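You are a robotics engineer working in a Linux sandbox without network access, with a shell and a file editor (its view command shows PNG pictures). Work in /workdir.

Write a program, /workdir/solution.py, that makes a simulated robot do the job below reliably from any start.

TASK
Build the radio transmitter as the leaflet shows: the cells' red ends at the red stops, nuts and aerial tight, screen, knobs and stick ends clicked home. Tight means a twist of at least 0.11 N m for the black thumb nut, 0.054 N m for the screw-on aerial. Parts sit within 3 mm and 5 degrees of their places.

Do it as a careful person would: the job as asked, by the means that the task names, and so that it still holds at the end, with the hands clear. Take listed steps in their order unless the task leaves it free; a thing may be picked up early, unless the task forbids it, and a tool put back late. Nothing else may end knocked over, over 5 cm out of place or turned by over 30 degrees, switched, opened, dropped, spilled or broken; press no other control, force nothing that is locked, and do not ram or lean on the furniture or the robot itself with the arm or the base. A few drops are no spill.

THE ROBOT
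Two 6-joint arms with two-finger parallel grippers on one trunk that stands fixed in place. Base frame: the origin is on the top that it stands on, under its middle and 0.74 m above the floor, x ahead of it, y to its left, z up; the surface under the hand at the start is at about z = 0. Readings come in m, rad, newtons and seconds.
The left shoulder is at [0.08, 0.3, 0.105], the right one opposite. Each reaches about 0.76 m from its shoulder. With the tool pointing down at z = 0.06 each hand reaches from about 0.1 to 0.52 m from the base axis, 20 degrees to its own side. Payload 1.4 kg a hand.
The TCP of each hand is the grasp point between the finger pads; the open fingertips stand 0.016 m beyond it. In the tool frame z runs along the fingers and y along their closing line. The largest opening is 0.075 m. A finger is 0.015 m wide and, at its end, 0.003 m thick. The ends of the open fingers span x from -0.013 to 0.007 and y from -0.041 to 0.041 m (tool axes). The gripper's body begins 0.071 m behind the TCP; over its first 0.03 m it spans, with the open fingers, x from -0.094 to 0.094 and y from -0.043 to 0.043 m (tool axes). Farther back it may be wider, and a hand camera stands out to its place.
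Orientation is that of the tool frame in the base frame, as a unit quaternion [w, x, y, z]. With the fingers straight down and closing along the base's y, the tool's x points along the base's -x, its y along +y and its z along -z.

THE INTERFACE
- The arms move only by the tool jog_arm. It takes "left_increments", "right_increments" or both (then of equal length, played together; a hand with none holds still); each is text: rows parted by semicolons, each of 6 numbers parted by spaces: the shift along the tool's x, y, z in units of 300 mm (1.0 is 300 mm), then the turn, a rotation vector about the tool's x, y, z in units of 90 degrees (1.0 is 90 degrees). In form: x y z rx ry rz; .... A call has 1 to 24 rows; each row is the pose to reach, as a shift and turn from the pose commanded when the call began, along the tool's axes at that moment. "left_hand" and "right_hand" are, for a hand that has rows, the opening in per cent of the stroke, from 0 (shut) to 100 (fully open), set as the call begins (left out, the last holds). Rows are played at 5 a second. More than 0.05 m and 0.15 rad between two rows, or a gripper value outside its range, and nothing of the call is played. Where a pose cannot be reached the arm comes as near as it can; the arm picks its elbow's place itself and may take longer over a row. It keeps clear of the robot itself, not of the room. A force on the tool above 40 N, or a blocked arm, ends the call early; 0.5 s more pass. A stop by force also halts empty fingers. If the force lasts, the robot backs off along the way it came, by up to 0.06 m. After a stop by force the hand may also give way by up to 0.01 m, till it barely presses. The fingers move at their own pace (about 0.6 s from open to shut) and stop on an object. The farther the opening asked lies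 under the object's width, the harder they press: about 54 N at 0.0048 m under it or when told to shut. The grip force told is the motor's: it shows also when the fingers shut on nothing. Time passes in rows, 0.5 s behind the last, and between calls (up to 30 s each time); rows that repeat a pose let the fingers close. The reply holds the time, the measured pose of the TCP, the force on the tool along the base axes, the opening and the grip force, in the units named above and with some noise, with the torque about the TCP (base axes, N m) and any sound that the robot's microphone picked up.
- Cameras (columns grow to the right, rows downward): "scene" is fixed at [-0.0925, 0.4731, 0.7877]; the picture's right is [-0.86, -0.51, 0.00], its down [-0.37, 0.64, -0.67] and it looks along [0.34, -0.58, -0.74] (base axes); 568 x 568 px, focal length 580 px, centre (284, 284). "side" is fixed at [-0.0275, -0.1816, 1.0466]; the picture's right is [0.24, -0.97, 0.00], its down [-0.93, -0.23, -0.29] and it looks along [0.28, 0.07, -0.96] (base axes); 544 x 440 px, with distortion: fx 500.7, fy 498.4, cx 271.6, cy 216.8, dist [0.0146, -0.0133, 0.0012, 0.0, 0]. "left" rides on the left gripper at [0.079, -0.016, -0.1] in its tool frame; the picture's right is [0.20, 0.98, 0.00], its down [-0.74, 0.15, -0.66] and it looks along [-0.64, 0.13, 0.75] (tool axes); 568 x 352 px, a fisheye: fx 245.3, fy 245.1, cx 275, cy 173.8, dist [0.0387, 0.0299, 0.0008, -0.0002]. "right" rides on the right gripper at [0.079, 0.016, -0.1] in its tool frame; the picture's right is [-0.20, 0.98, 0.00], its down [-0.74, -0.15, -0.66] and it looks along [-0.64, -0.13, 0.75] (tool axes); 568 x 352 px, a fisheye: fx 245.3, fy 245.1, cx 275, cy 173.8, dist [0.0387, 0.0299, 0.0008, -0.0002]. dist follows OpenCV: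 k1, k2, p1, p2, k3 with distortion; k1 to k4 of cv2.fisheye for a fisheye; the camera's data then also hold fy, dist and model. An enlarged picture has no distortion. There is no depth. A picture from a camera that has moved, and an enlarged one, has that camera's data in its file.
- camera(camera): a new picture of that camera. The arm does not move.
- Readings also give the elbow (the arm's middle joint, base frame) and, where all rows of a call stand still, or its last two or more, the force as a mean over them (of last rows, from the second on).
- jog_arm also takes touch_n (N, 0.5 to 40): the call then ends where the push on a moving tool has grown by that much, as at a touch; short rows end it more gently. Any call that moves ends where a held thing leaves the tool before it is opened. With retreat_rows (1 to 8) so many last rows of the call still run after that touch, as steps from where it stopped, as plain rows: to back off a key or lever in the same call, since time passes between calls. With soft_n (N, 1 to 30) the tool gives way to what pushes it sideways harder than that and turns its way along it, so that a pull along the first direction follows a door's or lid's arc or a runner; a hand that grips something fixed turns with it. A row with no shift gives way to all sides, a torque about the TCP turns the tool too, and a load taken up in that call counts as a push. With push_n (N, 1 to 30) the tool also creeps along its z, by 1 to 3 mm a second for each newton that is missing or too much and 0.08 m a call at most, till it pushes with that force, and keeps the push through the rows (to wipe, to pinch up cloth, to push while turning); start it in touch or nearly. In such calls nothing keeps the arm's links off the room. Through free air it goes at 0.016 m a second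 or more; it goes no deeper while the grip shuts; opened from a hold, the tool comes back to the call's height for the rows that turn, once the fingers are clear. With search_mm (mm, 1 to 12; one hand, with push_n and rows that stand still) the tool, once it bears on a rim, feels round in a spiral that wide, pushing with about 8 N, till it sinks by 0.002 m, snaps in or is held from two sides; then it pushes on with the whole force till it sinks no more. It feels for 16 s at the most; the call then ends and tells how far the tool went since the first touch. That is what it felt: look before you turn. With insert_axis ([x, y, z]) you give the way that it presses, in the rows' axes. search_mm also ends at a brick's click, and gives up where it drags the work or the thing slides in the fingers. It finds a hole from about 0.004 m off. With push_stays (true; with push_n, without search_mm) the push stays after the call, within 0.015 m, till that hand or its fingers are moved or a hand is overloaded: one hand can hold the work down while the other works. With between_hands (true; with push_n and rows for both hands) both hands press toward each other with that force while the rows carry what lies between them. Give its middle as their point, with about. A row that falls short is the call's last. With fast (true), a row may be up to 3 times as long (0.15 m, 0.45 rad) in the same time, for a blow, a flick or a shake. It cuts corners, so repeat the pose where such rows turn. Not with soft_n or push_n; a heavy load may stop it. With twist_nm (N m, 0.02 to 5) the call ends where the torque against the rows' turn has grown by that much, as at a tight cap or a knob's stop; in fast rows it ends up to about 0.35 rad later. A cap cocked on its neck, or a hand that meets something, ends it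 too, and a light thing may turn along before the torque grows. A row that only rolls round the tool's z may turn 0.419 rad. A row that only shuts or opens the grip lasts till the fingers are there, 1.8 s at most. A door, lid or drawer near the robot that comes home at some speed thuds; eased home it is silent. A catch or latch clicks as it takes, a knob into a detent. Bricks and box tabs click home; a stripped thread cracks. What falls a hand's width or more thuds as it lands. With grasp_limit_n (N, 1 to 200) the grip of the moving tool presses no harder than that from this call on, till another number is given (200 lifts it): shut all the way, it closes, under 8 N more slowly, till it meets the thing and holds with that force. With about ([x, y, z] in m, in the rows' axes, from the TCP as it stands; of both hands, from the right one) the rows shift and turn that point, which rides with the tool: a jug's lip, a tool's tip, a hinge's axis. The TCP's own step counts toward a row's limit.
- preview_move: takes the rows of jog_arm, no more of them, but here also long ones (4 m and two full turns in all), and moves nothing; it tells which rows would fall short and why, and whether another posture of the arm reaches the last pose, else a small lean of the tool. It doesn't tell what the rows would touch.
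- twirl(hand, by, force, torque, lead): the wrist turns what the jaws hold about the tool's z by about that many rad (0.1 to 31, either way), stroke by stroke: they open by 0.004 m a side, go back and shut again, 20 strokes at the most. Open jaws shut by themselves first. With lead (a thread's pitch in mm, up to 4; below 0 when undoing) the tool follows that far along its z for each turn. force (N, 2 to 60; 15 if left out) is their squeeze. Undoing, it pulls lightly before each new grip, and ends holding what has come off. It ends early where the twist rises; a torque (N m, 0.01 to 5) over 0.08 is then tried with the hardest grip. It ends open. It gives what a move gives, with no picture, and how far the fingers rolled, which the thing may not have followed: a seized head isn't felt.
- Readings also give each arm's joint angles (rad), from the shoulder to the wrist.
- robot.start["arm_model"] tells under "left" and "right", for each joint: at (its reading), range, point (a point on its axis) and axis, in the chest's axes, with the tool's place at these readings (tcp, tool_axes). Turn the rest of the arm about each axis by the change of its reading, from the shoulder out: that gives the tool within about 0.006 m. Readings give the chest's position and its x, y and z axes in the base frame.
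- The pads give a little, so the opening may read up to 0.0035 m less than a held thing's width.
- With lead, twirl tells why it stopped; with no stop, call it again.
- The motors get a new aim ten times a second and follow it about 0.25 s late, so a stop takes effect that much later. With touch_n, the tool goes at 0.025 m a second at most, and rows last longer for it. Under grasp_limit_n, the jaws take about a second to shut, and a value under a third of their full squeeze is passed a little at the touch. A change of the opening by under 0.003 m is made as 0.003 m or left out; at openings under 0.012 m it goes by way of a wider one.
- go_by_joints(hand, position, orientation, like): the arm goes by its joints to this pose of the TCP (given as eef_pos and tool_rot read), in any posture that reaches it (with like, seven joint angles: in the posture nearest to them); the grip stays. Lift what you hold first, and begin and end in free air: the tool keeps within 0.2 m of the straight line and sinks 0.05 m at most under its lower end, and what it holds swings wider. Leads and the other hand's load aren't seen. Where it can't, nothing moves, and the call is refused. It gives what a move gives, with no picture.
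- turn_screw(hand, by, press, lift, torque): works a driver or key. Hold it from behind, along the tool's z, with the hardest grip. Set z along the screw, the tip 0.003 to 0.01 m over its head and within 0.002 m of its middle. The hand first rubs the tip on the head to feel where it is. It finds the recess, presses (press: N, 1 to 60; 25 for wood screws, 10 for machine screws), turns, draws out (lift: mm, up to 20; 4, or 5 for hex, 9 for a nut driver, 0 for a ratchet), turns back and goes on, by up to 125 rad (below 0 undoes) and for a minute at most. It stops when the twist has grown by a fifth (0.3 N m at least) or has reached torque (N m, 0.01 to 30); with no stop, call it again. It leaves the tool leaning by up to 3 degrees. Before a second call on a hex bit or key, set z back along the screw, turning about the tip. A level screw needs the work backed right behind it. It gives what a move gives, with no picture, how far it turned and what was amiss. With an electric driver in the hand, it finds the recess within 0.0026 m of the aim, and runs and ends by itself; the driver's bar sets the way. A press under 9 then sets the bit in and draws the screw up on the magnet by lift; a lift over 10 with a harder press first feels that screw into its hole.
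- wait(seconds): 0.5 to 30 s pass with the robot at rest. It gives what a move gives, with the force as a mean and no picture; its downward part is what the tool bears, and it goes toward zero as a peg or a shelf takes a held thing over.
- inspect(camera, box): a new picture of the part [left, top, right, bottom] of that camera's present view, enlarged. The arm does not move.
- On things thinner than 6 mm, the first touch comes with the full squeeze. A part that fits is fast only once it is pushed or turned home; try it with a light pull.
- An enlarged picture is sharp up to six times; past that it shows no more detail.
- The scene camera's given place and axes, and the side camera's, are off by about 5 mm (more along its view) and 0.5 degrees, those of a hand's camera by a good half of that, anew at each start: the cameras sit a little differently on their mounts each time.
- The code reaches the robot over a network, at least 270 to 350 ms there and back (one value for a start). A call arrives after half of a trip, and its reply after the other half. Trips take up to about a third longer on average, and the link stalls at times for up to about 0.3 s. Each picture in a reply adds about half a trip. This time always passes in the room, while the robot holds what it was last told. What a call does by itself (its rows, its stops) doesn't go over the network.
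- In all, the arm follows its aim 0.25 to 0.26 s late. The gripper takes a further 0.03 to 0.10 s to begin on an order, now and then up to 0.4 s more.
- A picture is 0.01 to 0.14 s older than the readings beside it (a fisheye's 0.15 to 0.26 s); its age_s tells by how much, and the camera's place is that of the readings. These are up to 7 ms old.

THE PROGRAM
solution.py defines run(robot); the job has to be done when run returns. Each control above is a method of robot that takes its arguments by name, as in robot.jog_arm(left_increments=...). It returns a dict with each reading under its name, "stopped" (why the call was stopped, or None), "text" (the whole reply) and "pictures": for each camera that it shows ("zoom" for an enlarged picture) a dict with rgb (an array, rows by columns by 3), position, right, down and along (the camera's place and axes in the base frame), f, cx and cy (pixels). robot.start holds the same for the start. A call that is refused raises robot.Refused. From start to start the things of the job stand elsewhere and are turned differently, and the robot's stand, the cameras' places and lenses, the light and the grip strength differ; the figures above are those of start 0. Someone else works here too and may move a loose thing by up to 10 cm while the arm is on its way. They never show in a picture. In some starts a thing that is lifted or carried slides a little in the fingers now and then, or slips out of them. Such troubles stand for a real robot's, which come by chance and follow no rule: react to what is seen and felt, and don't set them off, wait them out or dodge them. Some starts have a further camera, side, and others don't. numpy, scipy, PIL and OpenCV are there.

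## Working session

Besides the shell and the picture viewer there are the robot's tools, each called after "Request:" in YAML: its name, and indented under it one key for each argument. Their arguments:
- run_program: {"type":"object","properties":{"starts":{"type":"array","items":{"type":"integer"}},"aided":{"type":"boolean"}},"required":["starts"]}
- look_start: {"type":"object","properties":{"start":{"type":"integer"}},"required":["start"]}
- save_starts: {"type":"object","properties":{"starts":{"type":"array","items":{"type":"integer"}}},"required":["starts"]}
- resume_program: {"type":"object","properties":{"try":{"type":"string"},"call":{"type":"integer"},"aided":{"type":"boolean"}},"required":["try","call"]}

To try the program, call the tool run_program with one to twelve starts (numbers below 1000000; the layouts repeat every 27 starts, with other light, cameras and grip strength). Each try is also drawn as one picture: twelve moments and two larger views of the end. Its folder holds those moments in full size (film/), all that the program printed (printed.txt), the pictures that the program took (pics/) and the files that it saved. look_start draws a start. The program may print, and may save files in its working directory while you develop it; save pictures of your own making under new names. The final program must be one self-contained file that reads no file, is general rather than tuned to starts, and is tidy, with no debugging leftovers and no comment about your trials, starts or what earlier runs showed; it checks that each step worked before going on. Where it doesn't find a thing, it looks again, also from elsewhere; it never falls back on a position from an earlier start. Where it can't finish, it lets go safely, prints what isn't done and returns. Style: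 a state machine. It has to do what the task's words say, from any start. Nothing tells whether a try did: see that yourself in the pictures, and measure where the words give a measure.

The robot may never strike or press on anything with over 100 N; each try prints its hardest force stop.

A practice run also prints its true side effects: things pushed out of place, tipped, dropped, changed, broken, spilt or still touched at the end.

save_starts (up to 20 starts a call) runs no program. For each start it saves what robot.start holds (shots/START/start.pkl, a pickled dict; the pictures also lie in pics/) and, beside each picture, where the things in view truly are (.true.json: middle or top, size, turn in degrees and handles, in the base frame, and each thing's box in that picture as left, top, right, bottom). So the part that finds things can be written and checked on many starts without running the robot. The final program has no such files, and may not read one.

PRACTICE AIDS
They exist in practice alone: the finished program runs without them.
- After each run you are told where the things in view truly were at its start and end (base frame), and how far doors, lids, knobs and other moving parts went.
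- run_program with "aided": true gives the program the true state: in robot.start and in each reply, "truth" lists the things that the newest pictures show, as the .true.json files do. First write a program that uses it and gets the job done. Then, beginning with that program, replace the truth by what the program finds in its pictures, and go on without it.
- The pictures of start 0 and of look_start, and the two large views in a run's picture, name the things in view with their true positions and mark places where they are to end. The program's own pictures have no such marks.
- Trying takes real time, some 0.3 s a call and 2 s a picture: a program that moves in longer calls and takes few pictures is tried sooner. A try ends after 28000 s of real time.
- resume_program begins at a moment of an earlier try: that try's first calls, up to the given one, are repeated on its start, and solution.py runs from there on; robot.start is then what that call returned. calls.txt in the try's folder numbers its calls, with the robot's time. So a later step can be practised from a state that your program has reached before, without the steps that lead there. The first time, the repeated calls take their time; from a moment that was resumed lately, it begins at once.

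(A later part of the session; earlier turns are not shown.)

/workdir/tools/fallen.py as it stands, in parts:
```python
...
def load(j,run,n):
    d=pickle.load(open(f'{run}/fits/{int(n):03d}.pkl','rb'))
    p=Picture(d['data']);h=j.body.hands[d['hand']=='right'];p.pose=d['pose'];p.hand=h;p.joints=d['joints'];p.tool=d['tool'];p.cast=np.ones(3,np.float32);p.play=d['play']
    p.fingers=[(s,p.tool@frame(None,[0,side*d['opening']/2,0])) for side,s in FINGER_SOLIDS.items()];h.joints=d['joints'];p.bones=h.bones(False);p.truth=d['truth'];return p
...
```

```bash
cd /workdir && python - <<'E'
import pickle,glob
r='runs/027_start229'
for f in sorted(glob.glob(r+'/fits/*.pkl'))[-12:]:
    d=pickle.load(open(f,'rb'));print(f[-7:],d['state'],[ (x['name'][:14],x['centre'][2]) for x in d['truth'] or [] if 'aer' in x['name'] or 'face' in x['name']],len(d['truth'] or []),[x[0] for x in d['fits']])
for r in sorted(glob.glob('runs/02[457]_start*')):
    n=[(f[-7:-4],d['state'][0]) for f in sorted(glob.glob(r+'/fits/*.pkl')) for d in [pickle.load(open(f,'rb'))] if d['state'][1]=='aerial' and any('aerial' in x['name'] for x in d['truth'] or [])]
    print(r[5:],n[-4:])
E
```

```text
173.pkl ('check', 'stick end') [('transmitter fa', 0.037)] 16 ['face shell', 'stick end']
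174.pkl ('approach', 'aerial') [('transmitter fa', 0.037)] 16 ['aerial']
175.pkl ('grasp', 'aerial') [('transmitter fa', 0.037)] 16 ['aerial']
176.pkl ('set_down', 'aerial') [('transmitter fa', 0.037)] 16 ['aerial']
177.pkl ('set_down', 'aerial') [('transmitter fa', 0.037)] 16 ['aerial']
178.pkl ('approach', 'aerial') [('transmitter fa', 0.037)] 16 ['aerial']
179.pkl ('grasp', 'aerial') [('transmitter fa', 0.037)] 16 ['aerial']
180.pkl ('carry', 'aerial') [('transmitter fa', 0.037)] 16 ['aerial', 'face shell', 'module']
181.pkl ('align', 'aerial') [('transmitter fa', 0.037)] 16 ['aerial', 'face shell', 'module']
182.pkl ('align', 'aerial') [('transmitter fa', 0.037)] 16 ['aerial', 'face shell', 'module']
183.pkl ('tighten', 'aerial') [('transmitter fa', 0.037)] 16 ['face shell']
184.pkl ('check', 'aerial') [('transmitter fa', 0.037)] 16 ['face shell', 'aerial']
024_start162 []
024_start163 []
024_start167 []
024_start168 []
024_start169 []
024_start173 []
024_start174 []
024_start176 []
024_start178 []
024_start181 []
025_start189 []
025_start190 []
025_start206 []
025_start207 []
025_start208 []
025_start209 []
025_start210 []
025_start211 []
025_start212 []
025_start213 []
025_start214 []
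025_start215 []
027_start218 []
027_start219 []
027_start220 []
027_start224 []
027_start225 []
027_start226 []
027_start229 []
027_start231 []
027_start238 []
027_start242 []
```

```bash
cd /workdir && for r in runs/02[57]_start*; do echo ${r:5} $(grep "seated? aerial" $r/log.txt | tail -1 | cut -c28-90) '|' $(grep "locate aerial" $r/log.txt | tail -1 | cut -d' ' -f1- | sed 's/.*aerial True//'); done | cut -c1-170; grep "load aerial" runs/027_start229/log.txt | cut -c1-120;  grep "load aerial" runs/027_start219/log.txt | cut -c1-120; python - <<'E'
import cv2,numpy as np
ims=[cv2.imread(f'/workdir/runs/{r}/fits/{n:03d}.jpg') for r,n in (('027_start229',178),('027_start229',179),('027_start229',180),('027_start219',168),('027_start219',169),('027_start229',184))]
cv2.imwrite('/workdir/view/m.jpg',np.vstack([np.hstack(ims[:3]),np.hstack(ims[3:])]),[1,95])
E
```

```text
025_start189 al 0.609 [-0.41 -0.32 -0.18 -0.23 0.45 -0.06] | 0.582 357 moved [ 1.43 0.81 -0.26 0.04 0.14 -0.36] z 0.1 tilt 0.02
025_start190 al 0.649 [-0.28 0.6 0.53 -0.35 0.25 0.06] | 0.627 358 moved [ 1.78 1.68 -0.16 0.14 0.06 0.16] z 0.1 tilt 0.01
025_start206 al 0.635 [-0.18 0.34 -2.41 -0.28 1.85 -0.05] | 0.6 351 moved [ 0.21 -0.02 -0. 0.01 0.06 1.64] z 0.1 tilt 0.03
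025_start207 al 0.677 [-0.59 -0.41 -1.54 -1.27 0.23 0. ] | 0.629 358 moved [ 1.26 0.5 -0.28 0.09 0.09 -0.54] z -0.0 tilt 0.02
025_start208 al 0.573 [-0.21 0.53 0.66 -0.58 0.43 -0.02] | 0.629 355 moved [0.57 0.24 0.03 0.02 0.04 0.74] z 0.1 tilt 0.02
025_start209 |
025_start210 al 0.648 [-0.24 0.61 -0.39 -0.01 1.38 -0.65] | 0.612 355 moved [-0.49 -0.53 0.01 -0.08 0.01 -0.26] z 0.1 tilt 0.11
025_start211 al 0.656 [-0.14 0.28 1.12 -0.1 -0.98 0.14] | 0.609 356 moved [-0.21 -0.78 -0.23 0.04 -0.13 -0.79] z 0.1 tilt 0.02
025_start212 al 0.677 [-0.3 -0.07 -2.58 -1.2 1.51 -0.3 ] | 0.628 356 moved [ 0.3 -0.2 -0.09 0. -0.03 0.29] z 0.1 tilt 0.03
025_start213 al 0.656 [-0.06 0.43 -2.35 0.69 1.04 -0.19] | 0.638 355 moved [ 0.1 0.14 0.05 -0.09 0.06 -0.27] z 0.3 tilt 0.12
025_start214 al 0.66 [-0.15 -0.11 -1.92 -0.66 0.69 -0.42] | 0.615 358 moved [ 0.32 0.18 -0. 0.02 -0.04 0.25] z 0.1 tilt 0.03
025_start215 | 0.42 245 moved [ 29.95 -25.16 0.22 -0.01 0.03 -0.8 ] z 47.0 tilt 0.68
027_start218 |
027_start219 al 0.622 [-0.65 -0.79 -4.99 0.52 0.01 -0.01] | 0.615 359 moved [ 0.36 0.29 -0. 0.06 0.13 -1.3 ] z 0.1 tilt 0.09
027_start220 al 0.622 [-0.1 0.1 -1.98 0.79 1.22 0.15] | 0.603 355 moved [-0.13 -0.47 0.07 0. 0.02 0.56] z 0.1 tilt 0.02
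027_start224 al 0.658 [-0.28 0.09 -2.01 0.07 1.65 0.09] | 0.67 353 moved [ 0.8 1.65 -0.09 -0.03 -0.05 0.58] z 0.1 tilt 0.04
027_start225 al 0.627 [-0.28 0.08 -0.15 -0.13 0.84 -0.54] | 0.586 360 moved [ 0.65 0.95 -0.18 0.02 0.03 1.11] z -0.0 tilt 0.02
027_start226 al 0.661 [-0.17 0.47 0.62 0.32 0.59 0.08] | 0.614 360 moved [ 0.07 0.35 -0.02 0.06 -0.04 -2.13] z 0.1 tilt 0.06
027_start229 al 0.623 [-0.07 -0.4 2.15 0.26 -0.78 -0.02] | 0.652 358 moved [-0.06 -0.55 -0.08 -0.01 -0.07 0.07] z 0.1 tilt 0.02
027_start231 al 0.648 [-0.22 -0.49 -1.24 0.36 1.01 -0.04] | 0.699 317 moved [ 4.14 0.4 0.05 -0.18 2.49 0.55] z 39.0 tilt 1.41
027_start238 al 0.662 [ 0.15 0.05 3.78 -0.3 -1.23 0.11] | 0.628 357 moved [-0.4 0.02 -0.15 0.02 0.03 -0.96] z 0.0 tilt 0.03
027_start242 al 0.587 [ 0.01 -0.2 -0.64 0.64 0.29 -0.18] | 0.578 353 moved [-0.36 -0.19 0.03 -0.03 0.01 0. ] z 0.0 tilt 0.08
 866 1702.1  pic 175 load aerial True 0.518 off [-0.88  0.23  1.39 -0.4  -1.28 -0.67] SLID
 869 1711.8  pic 176 load aerial True 0.487 off [ 0.09 -0.01 -0.31  0.13 -0.12  0.09] 
 886 1738.8  pic 179 load aerial True 0.592 off [-1.32 -0.12  1.85 -0.27  1.43 -0.02] 
 888 1743.5  pic 180 load aerial True 0.647 off [-0.55  0.05  0.04 -0.5  -0.01 -0.04] 
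 892 1747.9  pic 181 load aerial True 0.655 off [-2.   -0.28  3.52 -0.66  2.88  0.01] SLID
 894 1750.0  pic 182 load aerial True 0.632 off [-0.05 -0.02  0.11  0.02  0.12 -0.01] 
 856 1614.7  pic 161 load aerial True 0.526 off [ 1.57  0.14 -3.6   0.05 -0.52  0.2 ] SLID
 858 1620.7  pic 162 load aerial True 0.539 off [-0.05  0.11 -0.07 -0.12 -0.13 -0.18] 
 876 1649.9  pic 165 load aerial True 0.575 off [ 0.6  -0.4  -1.69  0.76 -0.55 -0.03] 
 878 1654.1  pic 166 load aerial True 0.617 off [-0.33 -0.14 -0.1   0.55 -0.21 -0.01] 
 884 1671.0  pic 168 load aerial True 0.635 off [-0.25 -0.26 -0.18  0.66 -0.22 -0.02] 
 890 1692.4  pic 170 load aerial True 0.621 off [ 0.67 -0.42 -1.83  0.7  -0.57  0.  ] 
 893 1695.4  pic 171 load aerial True 0.63 off [-0.25 -0.23 -0.07  0.62 -0.01 -0.02] 
```

View /workdir/view/m.jpg

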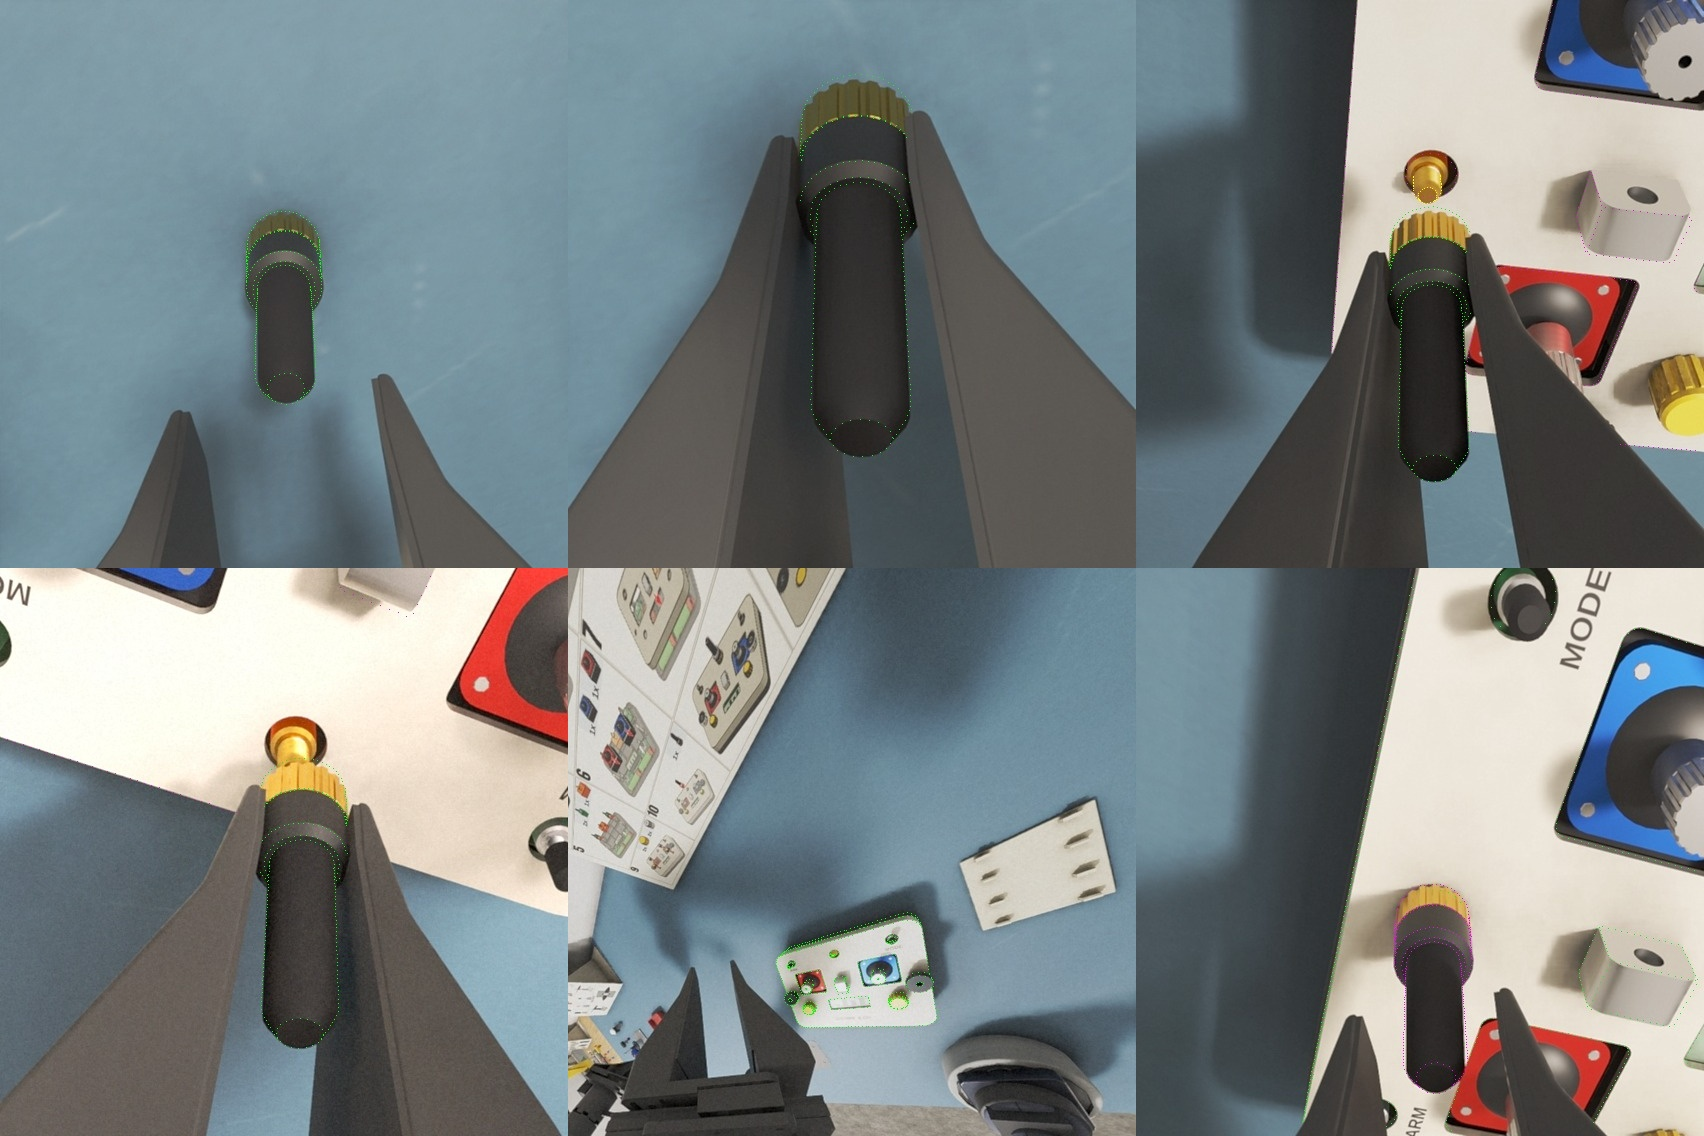

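```bash
cd /workdir; ls src; wc src/*.py; ls *.txt; cat src/m_job.py
```

```text
__pycache__
a_head.py
b_shapes.py
c_parts.py
d_vision.py
e_arm.py
f_world.py
g_hand.py
h_plan.py
i_look.py
j_find.py
m_job.py
z_dev.py
    96    281   2219 src/a_head.py
   165   1006   8353 src/b_shapes.py
   275   2325  16092 src/c_parts.py
   161   1019   8706 src/d_vision.py
   210   1321  10308 src/e_arm.py
   132    739   6565 src/f_world.py
   202   1082   9813 src/g_hand.py
   215   1637  13318 src/h_plan.py
   224   1720  12894 src/i_look.py
   216   1616  12963 src/j_find.py
   659   3410  32474 src/m_job.py
   185   1399  11797 src/z_dev.py
  2740  17555 145502 total
drops.txt


# ---------------------------------------------------------------- the job

class Unfinished(Exception):
    """The job can't go on."""


class Job:
    """The state machine: each state does its work, checks it, and returns the next state."""

    OVERHEAD = 55 * MM
    PECKS = ((0, 0), (-1.1, 0), (1.1, 0), (0, 1.2), (0, -1.2), (-2.2, 0), (2.2, 0))

    def __init__(self, robot):
        self.body = Body(robot)
        self.things, self.letdowns, self.seated, self.steps = [], [], {}, list(STEPS)
        self.sight = Sight(self.body, self.things)
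        self.first_wall = min(-0.42, self.body.hands[1].pose[1, 3] - 0.1)
        self.chart = self.blank_chart()
        self.chance = np.random.default_rng(0)
        self.thing = self.taking = self.leaving = self.spin = self.last_seen = self.turning = None
        self.final, self.patience, self.barred, self.misses, self.clicks, self.turned = False, 1.0, [], 0, 0, 0.0

    def run(self):
        state = self.wake
        try:
            while state:
                try:
                    state = state()
                except Slip:
                    state = self.recover
        except (Unfinished, self.body.robot.Refused) as reason:
            self.give_up(reason)

    def give_up(self, reason):
        """Puts down what is held, draws the hands back and tells what is left."""
        print("Not done:", ", ".join(step.kind.name for step in self.steps), "-", reason)
        self.patience = 1.0
        with contextlib.suppress(Unfinished, Slip, self.body.robot.Refused):
            while self.taking and self.hand.load:
                self.put_aside()()
            if self.taking:
                self.release(self.hand.opening + 8 * MM)
        with contextlib.suppress(Slip, self.body.robot.Refused):
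            self.withdraw()

    def spend(self, share):
        """Uses up a share of the patience that there is for one step."""
        self.patience -= share
        if self.patience < 0:
            raise Unfinished("the " + self.step.kind.name + " could not be put in")

    @property
    def step(self):
        return self.steps[0]

    @property
    def hand(self):
        return self.taking.hand

    @property
    def back(self):
        return next((thing for thing in self.things if thing.kind is BACK), None)

    def loose(self, kind):
        return [thing for thing in self.things if thing.kind is kind and thing not in self.seated.values()]

    def missing(self, kind):
        return kind.count - sum(thing.kind is kind for thing in self.things)

    # ------------------------------------------------------------ moving about

    def blank_chart(self):
        return Chart([hand.foot for hand in self.body.hands], self.first_wall)

    def planner(self, without=None, blanket=0.0):
        return Planner(self.body.hands, self.chart.relief([thing for thing in self.things if thing is not without], blanket),
                       self.barred)

    def go(self, hand, pose, opening=None):
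        """Brings the hand to a pose by a clear way, over all loose things if it can, and tells whether it got there."""
        width = hand.opening if opening is None else max(opening, hand.opening)
        for blanket in (self.OVERHEAD, 0.0):
            planner = self.planner(blanket=blanket)
            way = planner.route(hand, pose, width)
            if way is None and self.park(self.body.other(hand)):
                way = planner.route(hand, pose, width)
            if way is not None:
                return hand.travel(way, opening)
        return False

    def park(self, hand):
        """Folds the arm away over its own side, and tells whether it had to move."""
        for swing, blanket in itertools.product((0.7, 0.4, 0.1), (self.OVERHEAD, 0.0)):
            folded = np.array([swing * hand.side, -0.1, 1.6, 1.4, 0, 0])
            if np.abs(hand.joints - folded).max() < 0.1:
                return False
            planner = self.planner(blanket=blanket)
            if planner.passable(hand, folded[None], hand.opening, 0.02):
                way = planner.route(hand, hand.arm.links(folded)[6, 0], hand.opening)
                if way is not None:
                    return hand.travel(way)
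        return False

    def visit(self, hand, point, span, distance):
        """Brings the hand's camera over a point, and tells whether it could."""
        views, costs = self.sight.views(hand, self.planner(blanket=self.OVERHEAD), point, span, distance)
        order = np.argsort(costs + 0.5 * self.chance.random(len(costs)))
        return any(self.go(hand, hand.arm.links(views[number])[6, 0]) for number in order[:4])

    def frame_on(self, hand, thing):
        """A picture of a thing from where the hand is."""
        spread = 3 * thing.doubt + 6 * MM + self.sight.sway(hand, hand.joints, thing.middle)[:3, :3].trace() ** 0.5
        return hand.picture(carry(thing.pose, thing.shape.corners), spread)

    def confirm(self, hand, thing):
        """Measures a thing from where the hand is, and tells whether it is there."""
        thing.doubt = max(thing.doubt, 4 * MM)
        picture = self.frame_on(hand, thing)
        fit = self.sight.locate(picture, thing)
        return fit is not None and fit.count > 120 and max(merit(picture, thing.kind, fit), fit.score - 0.02) > 0.5

    # ------------------------------------------------------------ getting to know the arms and the table

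    def wake(self):
        """Finds a shell to calibrate the arms by."""
        cameras = [camera for camera in ("scene", "side") if camera in self.body.robot.start["pictures"]]
        pictures = [self.body.overview(camera) for camera in cameras]
        for hand in self.body.hands:
            self.park(hand)
        pictures += [self.body.overview(camera) for camera in cameras]
        self.take_stock(pictures, (BACK, FACE), 0.74)
        for distance in (0.4, 0.33, 0.44):
            if not self.things:
                self.take_stock(self.sweep(self.chart.around(np.array([0.28, 0]), 0.25), distance), (BACK, FACE), 0.7)
        if not self.things:
            raise Unfinished("neither shell is to be seen")
        for thing in self.things:
            thing.put(flat(thing.pose), 0.01)
        self.chart = self.blank_chart()
        return self.calibrate

    def calibrate(self):
        """Looks at the shells with each hand from the sides that tell most about the arm's errors."""
        marks = list(self.things)
        for hand in self.body.hands:
            self.park(self.body.other(hand))
            planner, sightings = self.planner(blanket=self.chart.UNSEEN), self.sight.calibration.sightings[hand.arm]
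            trimmed, tried = False, [hand.joints]
            for _ in range(16):
                if len(sightings) == 8:
                    break
                trimmed = trimmed or trim_camera(hand)
                distances, margin = ((0.22, 0.32), 0.015) if len(sightings) > 1 else ((0.36,), 0.04)
                options = [(cost - self.sight.gain(hand, joints, mark.middle), mark, joints)
                           for mark in marks for distance in distances
                           for joints, cost in zip(*self.sight.views(hand, planner, mark.middle, 0.1, distance, margin))
                           if np.abs(tried - joints).max(1).min() > 0.3]
                for _, mark, joints in sorted(options, key=lambda option: option[0] + self.chance.random())[:6]:
                    way = planner.route(hand, hand.arm.links(joints)[6, 0], hand.opening)
                    tried.append(joints)
                    if way is not None and hand.travel(way):
                        self.sight.locate(self.frame_on(hand, mark), mark)
                        break
                for mark in marks:
                    mark.pose = flat(mark.pose) if mark.spot is None else self.sight.calibration.pose_of(mark.spot)
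            if len(sightings) < 3 or not trimmed:
                raise Unfinished("the " + hand.name + " arm can't be calibrated")
        self.chart = self.blank_chart()
        return self.survey

    def sweep(self, wanted, distance):
        """Pictures from that distance which between them show the wanted cells of the chart."""
        pictures, chart, span = [], self.chart, 0.38 * distance
        chances = 2 * wanted
        for hand in sorted(self.body.hands, key=lambda hand: hand.pose[1, 3] * hand.side):
            while True:
                own = (chances > 0) & (chart.y * hand.side >= 0) & (chart.y > chart.wall - 0.12)
                amount = cv2.boxFilter(own.astype(np.float32), -1, (int(1.3 * span / chart.PITCH) | 1,) * 2, normalize=False)
                worthwhile = amount >= (200 if distance > 0.35 else 8)
                if not worthwhile.any():
                    break
                pull = worthwhile * cv2.GaussianBlur(amount, (0, 0), 6) * np.exp(-norm(chart.points - hand.pose[:3, 3]) / 0.5)
                point = chart.points[np.unravel_index(pull.argmax(), pull.shape)]
                if abs(point[1]) < 0.2:
                    self.park(self.body.other(hand))
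                if self.visit(hand, point, span, distance):
                    pictures.append(hand.picture(point, span))
                    labels = tones_of(pictures[-1])
                    chances[chart.add(pictures[-1], labels == TONES.index("table"), labels > 0)] = 0
                    chart.update(self.things)
                chances -= chart.around(point, span)
        return pictures

    def letdowns_at(self, point):
        """How often a thing that was thought to be there has not borne a closer look."""
        return sum(norm(point - place) < 0.012 for place in self.letdowns)

    def take_stock(self, pictures, kinds, least, toppled=False):
        """Adds the missing things of those kinds that the pictures show."""
        for kind in kinds:
            if self.missing(kind):
                found = find(pictures, kind, self.things, self.chart, self.sight.sway, least - 0.12 * (kind is TRAY), toppled)
                sure = [thing for worth, thing in found if kind is TRAY or worth - 0.08 * self.letdowns_at(thing.middle) > least]
                self.things += sure[:self.missing(kind)]
                self.chart.update(self.things)

    def survey(self):
        """Looks over the whole table, then closer at what is not explained."""
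        self.take_stock(self.sweep(self.chart.bench, 0.36), KINDS, 0.73)
        for distance, least in ((0.27, 0.71), (0.22, 0.68)):
            if any(self.missing(kind) for kind in KINDS if kind is not TRAY):
                self.take_stock(self.sweep(self.chart.puzzling, distance), KINDS, least, True)
        return self.choose

    def search(self):
        """Looks for a part that isn't where it was: near that place first, then everywhere."""
        kind = self.step.kind if self.back else BACK
        rounds = [(None, 0.33, 0.7), (None, 0.26, 0.64)]
        if self.last_seen is not None:
            rounds[:0] = [(0.06, 0.28, 0.72), (0.14, 0.28, 0.68)]
        missing = self.missing(kind)
        for radius, distance, least in rounds:
            pictures = self.sweep(self.chart.around(self.last_seen, radius) if radius else self.chart.bench, distance)
            self.take_stock(pictures, [kind], least, True)
            if radius and self.back and self.missing(kind) == missing:
                worth, thing = find_fallen(pictures, kind, self.things, self.chart, self.sight.sway, self.last_seen)
                if thing and worth - 0.08 * self.letdowns_at(thing.middle) > least:
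                    self.things.append(thing)
            if self.missing(kind) < missing:
                return self.choose
        if self.back and self.loose(kind):
            return self.choose
        raise Unfinished("the " + kind.name + " is nowhere to be seen")

    def lose(self, thing):
        self.last_seen = thing.middle
        self.letdowns.append(thing.middle)
        self.things.remove(thing)
        return self.search

    def recover(self):
        """Opens the hand that has lost its load, and has the load looked for."""
        hand = self.hand
        self.last_seen, hand.load = carry(hand.pose @ hand.in_hand, self.thing.shape.middle), None
        hand.set_opening(hand.grip.width + 8 * MM)
        return self.search

    def move_work(self, motion):
        for thing in (self.back, *self.seated.values()):
            thing.pose = motion @ thing.pose

    def locate_work(self, picture):
        """Moves the shell and all that is in it to where the picture shows it, and tells whether it does."""
        mark = self.seated.get(FACE_STEP, self.back)
        self.move_work(flat(self.back.pose) @ inverse(self.back.pose))
        for doubt in (2.5 * MM, 8 * MM):
            seen = Thing(mark.kind, mark.pose, doubt)
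            fit = self.sight.locate(picture, seen)
            if fit and (doubt < 5 * MM or fit.score > 0.62):
                self.move_work(seen.pose @ inverse(mark.pose))
                return True
        return False

    def track(self):
        """Has a free hand look for the shell, with all that is in it, round the place where it was."""
        self.spend(0.1)
        parts, before = [self.back, *self.seated.values()], self.back.pose
        pieces = [piece.moved(inverse(before) @ part.pose) for part in parts for piece in part.shape.pieces]
        work = Kind("radio", pieces, 1, ("white" if FACE_STEP in self.seated else "dark", " ".join(TONES[2:]), 9000, 60000))
        others = [thing for thing in self.things if thing not in parts]
        hands = [hand for hand in self.body.hands if not hand.load]
        for attempt, hand in zip(range(10), itertools.cycle(hands)):
            point = (before[:3, 3] + self.chance.normal(0, 0.012 * attempt, 3)) * [1, 1, 0]
            self.park(self.body.other(hand))
            if self.visit(hand, point, 0.15, 0.38):
                for _, found in find([hand.picture(point, 0.2)], work, others, self.chart, self.sight.sway, 0.62)[:1]:
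                    self.move_work(flat(found.pose) @ inverse(before))
                    self.chart.update(self.things)
                    return self.reroute if self.hand.load else self.choose
        raise Unfinished("the shell is nowhere to be seen")

    # ------------------------------------------------------------ fetching a part

    @property
    def seat(self):
< truncated lines 316-376 >
..., thing):
            return self.lose(thing)
        part = thing.kind.nearest(thing.pose, stance.part)
        if norm(thing.middle - before) > 8 * MM or norm(gap(part, stance.part)[3:]) > 15 * DEG:
            return self.choose
        stance.part = part
        return self.grasp

    def grasp(self):
        """Lowers the open fingers round the part, shuts them and lifts it."""
        hand, thing, stance = self.hand, self.thing, self.taking
        tool, above = stance.part @ stance.grip.pose, hand.pose
        if hand.glide(shifted(tool, 14 * MM * stance.away), stride=0.01)[2] < -10 * MM:
            hand.glide(above)
            return self.bar(stance)
        if hand.glide(tool, stride=0.005)[2] > -5 * MM and hand.settle(tool, 0.7 * MM, 2)[2] > -3.5 * MM:
            held = inverse(hand.pose) @ stance.part
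            hand.set_opening(0, 4)
            if stance.grip.least - 5 * MM < hand.opening < stance.grip.width + 2 * MM:
                hand.anchor = hand.in_hand = self.squared(held, stance.grip)
                hand.grip = stance.grip
                self.take_up()
                hand.glide(shifted(hand.pose, 0.025 * stance.away / stance.away[2]), stride=0.01)
                self.sight.weigh_load(hand.picture(self.framing()))
                return self.carry if self.final else self.set_down
            hand.set_opening(stance.opening)
        hand.glide(above)
        self.spend(0.05)
        return self.bar(stance) if self.chance.random() < 0.5 else self.choose

    @staticmethod
    def squared(held, grip):
        """How a part sits in the hand once the pads have centred and squared it."""
        nominal = inverse(grip.pose)
        pivot = np.array([0, 0, 12 * MM])
        miss = gap(shifted(held, -pivot) @ inverse(shifted(nominal, -pivot)), np.eye(4)) * [1, 0, 1, 0, 1, 0]
        return frame(None, pivot) @ nudged(np.eye(4), miss) @ shifted(nominal, -pivot)

    def framing(self, *others):
        """Points round the load, for a picture of it."""
        pose, shape = self.hand.pose @ self.hand.in_hand, self.hand.load.shape
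        corners = carry(pose, shape.corners)
        return np.vstack([corners + unit(corners - carry(pose, shape.middle)) * 0.012, *others])

    def reroute(self):
        """Finds a new way to the seat for the load, or else a place on the table."""
        self.spend(0.03)
        self.leaving = self.goals(self.planner()).get((self.hand, self.hand.grip))
        return self.carry if self.leaving else self.put_aside

    def put_aside(self):
        """Finds a place on the table for the load."""
        self.spend(0.05)
        key = self.hand, self.hand.grip
        stances = [stop[key] for stop in self.planner().stops(self.thing, [self.hand.grip]) if key in stop]
        self.leaving = min(stances, key=lambda stance: stance.cost, default=self.taking)
        return self.set_down

    def set_down(self):
        """Stands the load on the table."""
        hand, thing, stance = self.hand, self.thing, self.leaving
        if not self.go(hand, shifted(stance.part, 0.02 * UP) @ inverse(hand.in_hand)):
            return self.bar(stance)
        self.sight.weigh_load(hand.picture(self.framing()))
        tool = stance.part @ inverse(hand.in_hand)
        if hand.glide(shifted(tool, 3 * MM * UP), stride=0.006, free=False)[2] < -6 * MM:
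            hand.glide(shifted(hand.pose, 0.03 * UP))
            return self.bar(stance)
        for _ in range(4):
            if hand.glide(shifted(tool, (min(hand.pose[2, 3] - tool[2, 3], 2 * MM) - 4 * MM) * UP), 0.002, free=False)[2] < -1.3 * MM:
                break
        self.release(stance.opening)
        thing.put(stance.part, (8 if stance.grip.rough else 4) * MM)
        return self.choose if self.sight.locate(self.frame_on(hand, thing), thing) else self.lose(thing)

    def take_up(self):
        """Counts the part as the hand's load."""
        self.things.remove(self.thing)
        self.hand.load = self.thing

    def let_go(self):
        """Counts the load among the things again, where it now is."""
        hand = self.hand
        thing, hand.load = hand.load, None
        thing.put(hand.pose @ hand.in_hand, 3 * MM)
        self.things.append(thing)

    def release(self, opening):
        """Eases the hand, opens it and draws it up."""
        hand = self.hand
        hand.press(0, 1)
        if hand.load:
            self.let_go()
        hand.set_opening(opening, 1)
        hand.glide(shifted(hand.pose, 0.03 * UP), stride=0.008)

    # ------------------------------------------------------------ putting a part in

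    def over_seat(self, height):
        """The tool's pose that holds the load so high over its seat."""
        shift = self.back.pose[:3, :3] @ [0, self.step.bias * (height < 8 * MM), height]
        return shifted(self.seat, shift) @ self.spin @ inverse(self.hand.in_hand)

    @property
    def height(self):
        return self.hand.pose[2, 3] - self.over_seat(0)[2, 3]

    def carry(self):
        """Brings the load over its seat, and makes sure that the work is still there."""
        hand, step, before = self.hand, self.step, self.seat
        self.spin = frame(before[:3, :3].T @ step.kind.nearest(before, self.leaving.part)[:3, :3])
        hover = self.hover(self.over_seat(step.rise + 10 * MM), hand.opening)
        if step.kind is FACE:
            asides = [hover @ frame(None, [back, side * far, 0]) for far, back in ((0.15, 0), (0.13, -0.05), (0.13, 0.05)) for side in (-1, 1)]
            asides[:2] = sorted(asides[:2], key=lambda pose: norm(pose[:3, 3] - hand.pose[:3, 3]))
            looks = (hand.picture(carry(self.back.pose, BACK.shape.box)) for pose in asides
                     if hand.arm.room(hand.arm.joints(pose)) > 0.05 and self.go(hand, pose))
            if not any(map(self.locate_work, looks)) and self.misses % 2 == 0:
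                self.misses += 1
                return self.track
            hover = self.hover(self.over_seat(step.rise + 10 * MM), hand.opening)
        if not self.go(hand, hover):
            return self.bar(self.leaving)
        if not self.study_seat():
            return self.track
        return self.reroute if norm(gap(self.seat, before) * [1, 1, 0, 0, 0, 0.08]) > 12 * MM else self.align

    def study_seat(self):
        """Measures the load and the work in one picture, and tells whether the work is there."""
        step = self.step
        picture = self.hand.picture(self.framing(carry(self.seat, circle(0, 0, 0, 70, 8)) + step.rise * UP))
        self.sight.weigh_load(picture)
        if step.kind is FACE:
            return True
        if not self.locate_work(picture):
            return False
        guide = self.seated.get(step.on, self.back)
        if step.on or FACE_STEP in self.seated:
            fit = self.sight.refine(picture, guide, [0.8, 0.8, 0.2], [0.2, 0.2, 0.5])
            if fit.score > FIRM:
                guide.pose = nudged(guide.pose, gap(fit.pose, guide.pose) * [1, 1, 0, 0, 0, 1])
        return True

    def align(self):
        """Holds the load just over its guide."""
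        hand, clear = self.hand, self.step.rise + 2.5 * MM
        for _ in range(4):
            target = self.over_seat(clear)
            miss = gap(target, hand.pose)
            if miss[2] < -6 * MM and norm(miss[:2]) > 2 * MM:
                hand.glide(shifted(target, -0.7 * miss[2] * UP))
            if norm(miss[:2]) < 1.5 * MM and abs(miss[2]) < 4 * MM:
                hand.settle(target, 0.45 * MM)
                return self.insert
            hand.settle(target, 1.5 * MM, 2)
            self.study_seat()
        return self.retry

    def retry(self):
        """Lifts the load off for another go; when that has failed too often, it is put down and taken anew."""
        self.spend(0.06)
        self.misses += 1
        self.hand.press(0, 1)
        self.hand.glide(shifted(self.hand.pose, max(self.step.rise + 10 * MM - self.height, 5 * MM) * UP), stride=0.005, free=False)
        if self.misses % 2:
            return self.carry
        self.barred.append(self.leaving)
        return self.put_aside

    def lower(self, height, aside):
        """Lowers the load by stages, that far beside its guide, and tells whether nothing held it up."""
        for _ in range(8):
            before = self.height
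            if before < height + 1.2 * MM:
                return True
            left = self.hand.glide(shifted(self.over_seat(max(before - 5 * MM, height)), aside), stride=0.003, free=False)
            if left[2] < -1.8 * MM or self.height > before - 0.3 * MM:
                return False
        return False

    def insert(self):
        """Lowers the load along its guide; where it meets the rim, it is lifted and tried a little to each side."""
        hand, step = self.hand, self.step
        fingertips = carry(inverse(self.back.pose) @ self.over_seat(0), FINGER_ENDS.at(hand.opening))[:, 2].min()
        short = max(step.short, RIM + MM - fingertips) if step.short else 0
        if short > step.short + 4 * MM:
            return self.put_aside
        entered = 5.7 * MM if step.push else step.rise - 2 * MM if step.twist else short + 2.5 * MM
        self.clicks, away = self.body.clicks, unit((self.seat[:3, 3] - hand.eye[:3, 3]) * [1, 1, 0])
        for ahead, sideways in self.PECKS:
            aside = (ahead * away + sideways * np.cross(UP, away)) * MM
            if aside.any():
                hand.press(0, 1)
                hand.settle(shifted(self.over_seat(self.height + 2.5 * MM), aside), 0.5 * MM, 3, free=False)
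            if self.lower(short + MM, aside):
                hand.settle(shifted(self.over_seat(short + MM), aside), 0.7 * MM, 2, free=False)
            if not short or self.height > entered:
                hand.press(2.5)
            if self.height > entered and not aside.any():
                self.study_seat()
            if self.height <= entered:
                return self.push if step.push else self.start_thread if step.twist else self.check
            entered += 0.25 * MM
        return self.retry

    def push(self):
        """Presses the load harder and harder till it clicks home."""
        for force in (10, 18, 25, 31, 36):
            if self.body.clicks > self.clicks:
                break
            self.hand.press(force)
        return self.check if self.body.clicks > self.clicks else self.retry

    def start_thread(self):
        """Leaves the load standing on its thread."""
        self.let_go()
        self.plan_strokes()
        self.turned = 0.0
        return self.run_down

    def plan_strokes(self):
        hand, part = self.hand, shifted(self.seat, 2 * MM * UP) @ self.spin
        self.turning = self.planner(self.thing).turning(hand, part, hand.grip, self.leaving.opening)

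    def along(self):
        """The number of the stroke's posture that the hand is nearest to."""
        return np.abs(self.turning[:, 5] - self.hand.joints[5]).argmin()

    def turn_back(self, number):
        """Opens the fingers and turns them back to that posture of the stroke."""
        number = max(number, 0)
        path = self.turning[number:self.along() + 1][::2][::-1]
        self.hand.stroke(np.vstack([path, self.turning[number]]), self.hand.grip.width + 14 * MM, fast=True)

    def turn(self, path, force, twist):
        """Turns the part while bearing down on it, and tells whether it met that twist."""
        before = self.hand.joints[5]
        stopped = self.hand.stroke(path, 0, force, twist_nm=twist)
        self.turned += self.hand.joints[5] - before
        return "torque" in (stopped or "")

    def run_down(self):
        """Turns the part down its thread, stroke by stroke, till it bears on its seat; one that never does is set on anew."""
        hand, shut = self.hand, self.hand.grip.width
        for _ in range(90):
            ahead = self.turning[self.along() + 1:][:23]
            if self.turned > 66 or shut < hand.grip.width - 6 * MM:
                break
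            if len(ahead):
                if self.turn(ahead, 6, 0.6 * self.step.twist):
                    return self.tighten
                shut = hand.opening
            self.turn_back(len(self.turning) - 24)
        self.spend(0.15)
        hand.glide(shifted(hand.pose, (self.step.rise - 3 * MM) * UP), stride=0.004)
        self.take_up()
        hand.set_opening(0, 4)
        return self.retry

    def tighten(self):
        """Presses on the part, so that the work stays put, and turns it slowly till it has borne the twist twice running."""
        hand = self.hand
        self.spend(0.005)
        self.turn_back(len(self.turning) // 2 - 3)
        self.locate_work(hand.picture(carry(self.seat, circle(0, 0, 0, 110, 8))))
        self.plan_strokes()
        for _ in range(2):
            self.turn_back(len(self.turning) // 2 - 3)
            hand.set_opening(0, 3)
            hand.press(8)
            ahead = self.turning[self.along():][:6]
            path = np.vstack([np.linspace(start, end, 5)[1:] for start, end in zip(ahead, ahead[1:])])
            if not self.turn(path, 8, self.step.twist):
                hand.press(0, 1)
                return self.run_down
        if self.turned < 20 and self.patience > 0.5:
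            self.spend(0.1)
            hand.press(0, 1)
            return self.run_down
        return self.check

    def check(self):
        """Lets the part go, and looks whether it is in its seat."""
        hand, step, thing = self.hand, self.step, self.thing
        self.release(min(self.leaving.opening, hand.grip.width + (4 if step.short else 8) * MM))
        for look in range(3):
            if look:
                self.visit(hand, self.seat[:3, 3], 0.05, 0.2)
            picture = hand.picture(carry(self.seat, circle(0, 0, 0, 180 if step.kind is FACE else 110, 8)))
            self.locate_work(picture)
            fit = match(picture, thing.shape, [self.seat], spread_of([0.7, 0.7, 4], [3, 3, 2]), self.sight.screens(picture, thing))
            miss = gap(fit.pose, self.seat) * (fit.score > FIRM)
            near = fit.score > 0.5 and norm(miss[:2]) < 2.6 * MM and miss[2] < 4 * MM and norm(miss[3:]) < 4.5 * DEG
            if step.kind is FACE:
                near &= (carry(fit.pose, FACE_BY_CELLS) - carry(self.seat, FACE_BY_CELLS))[2] < (4.3 - 3 * self.patience) * MM
            if step.push or step.twist or near:
                urged = shifted(self.seat, self.back.pose[:3, 1] * step.bias / 4)
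                thing.pose = urged if step.kind is FACE else nudged(self.seat, miss * [1, 1, 0, 0, 0, 1])
                self.seated[self.steps.pop(0)] = thing
                self.patience, self.barred, self.misses = 1.0, [], 0
                return self.choose
        self.spend(0.08)
        thing.put(fit.pose, 4 * MM, True)
        return self.choose if fit.score > 0.55 else self.lose(thing)

    def withdraw(self):
        for hand in self.body.hands:
            self.park(hand)


def run(robot):
    Job(robot).run()
```

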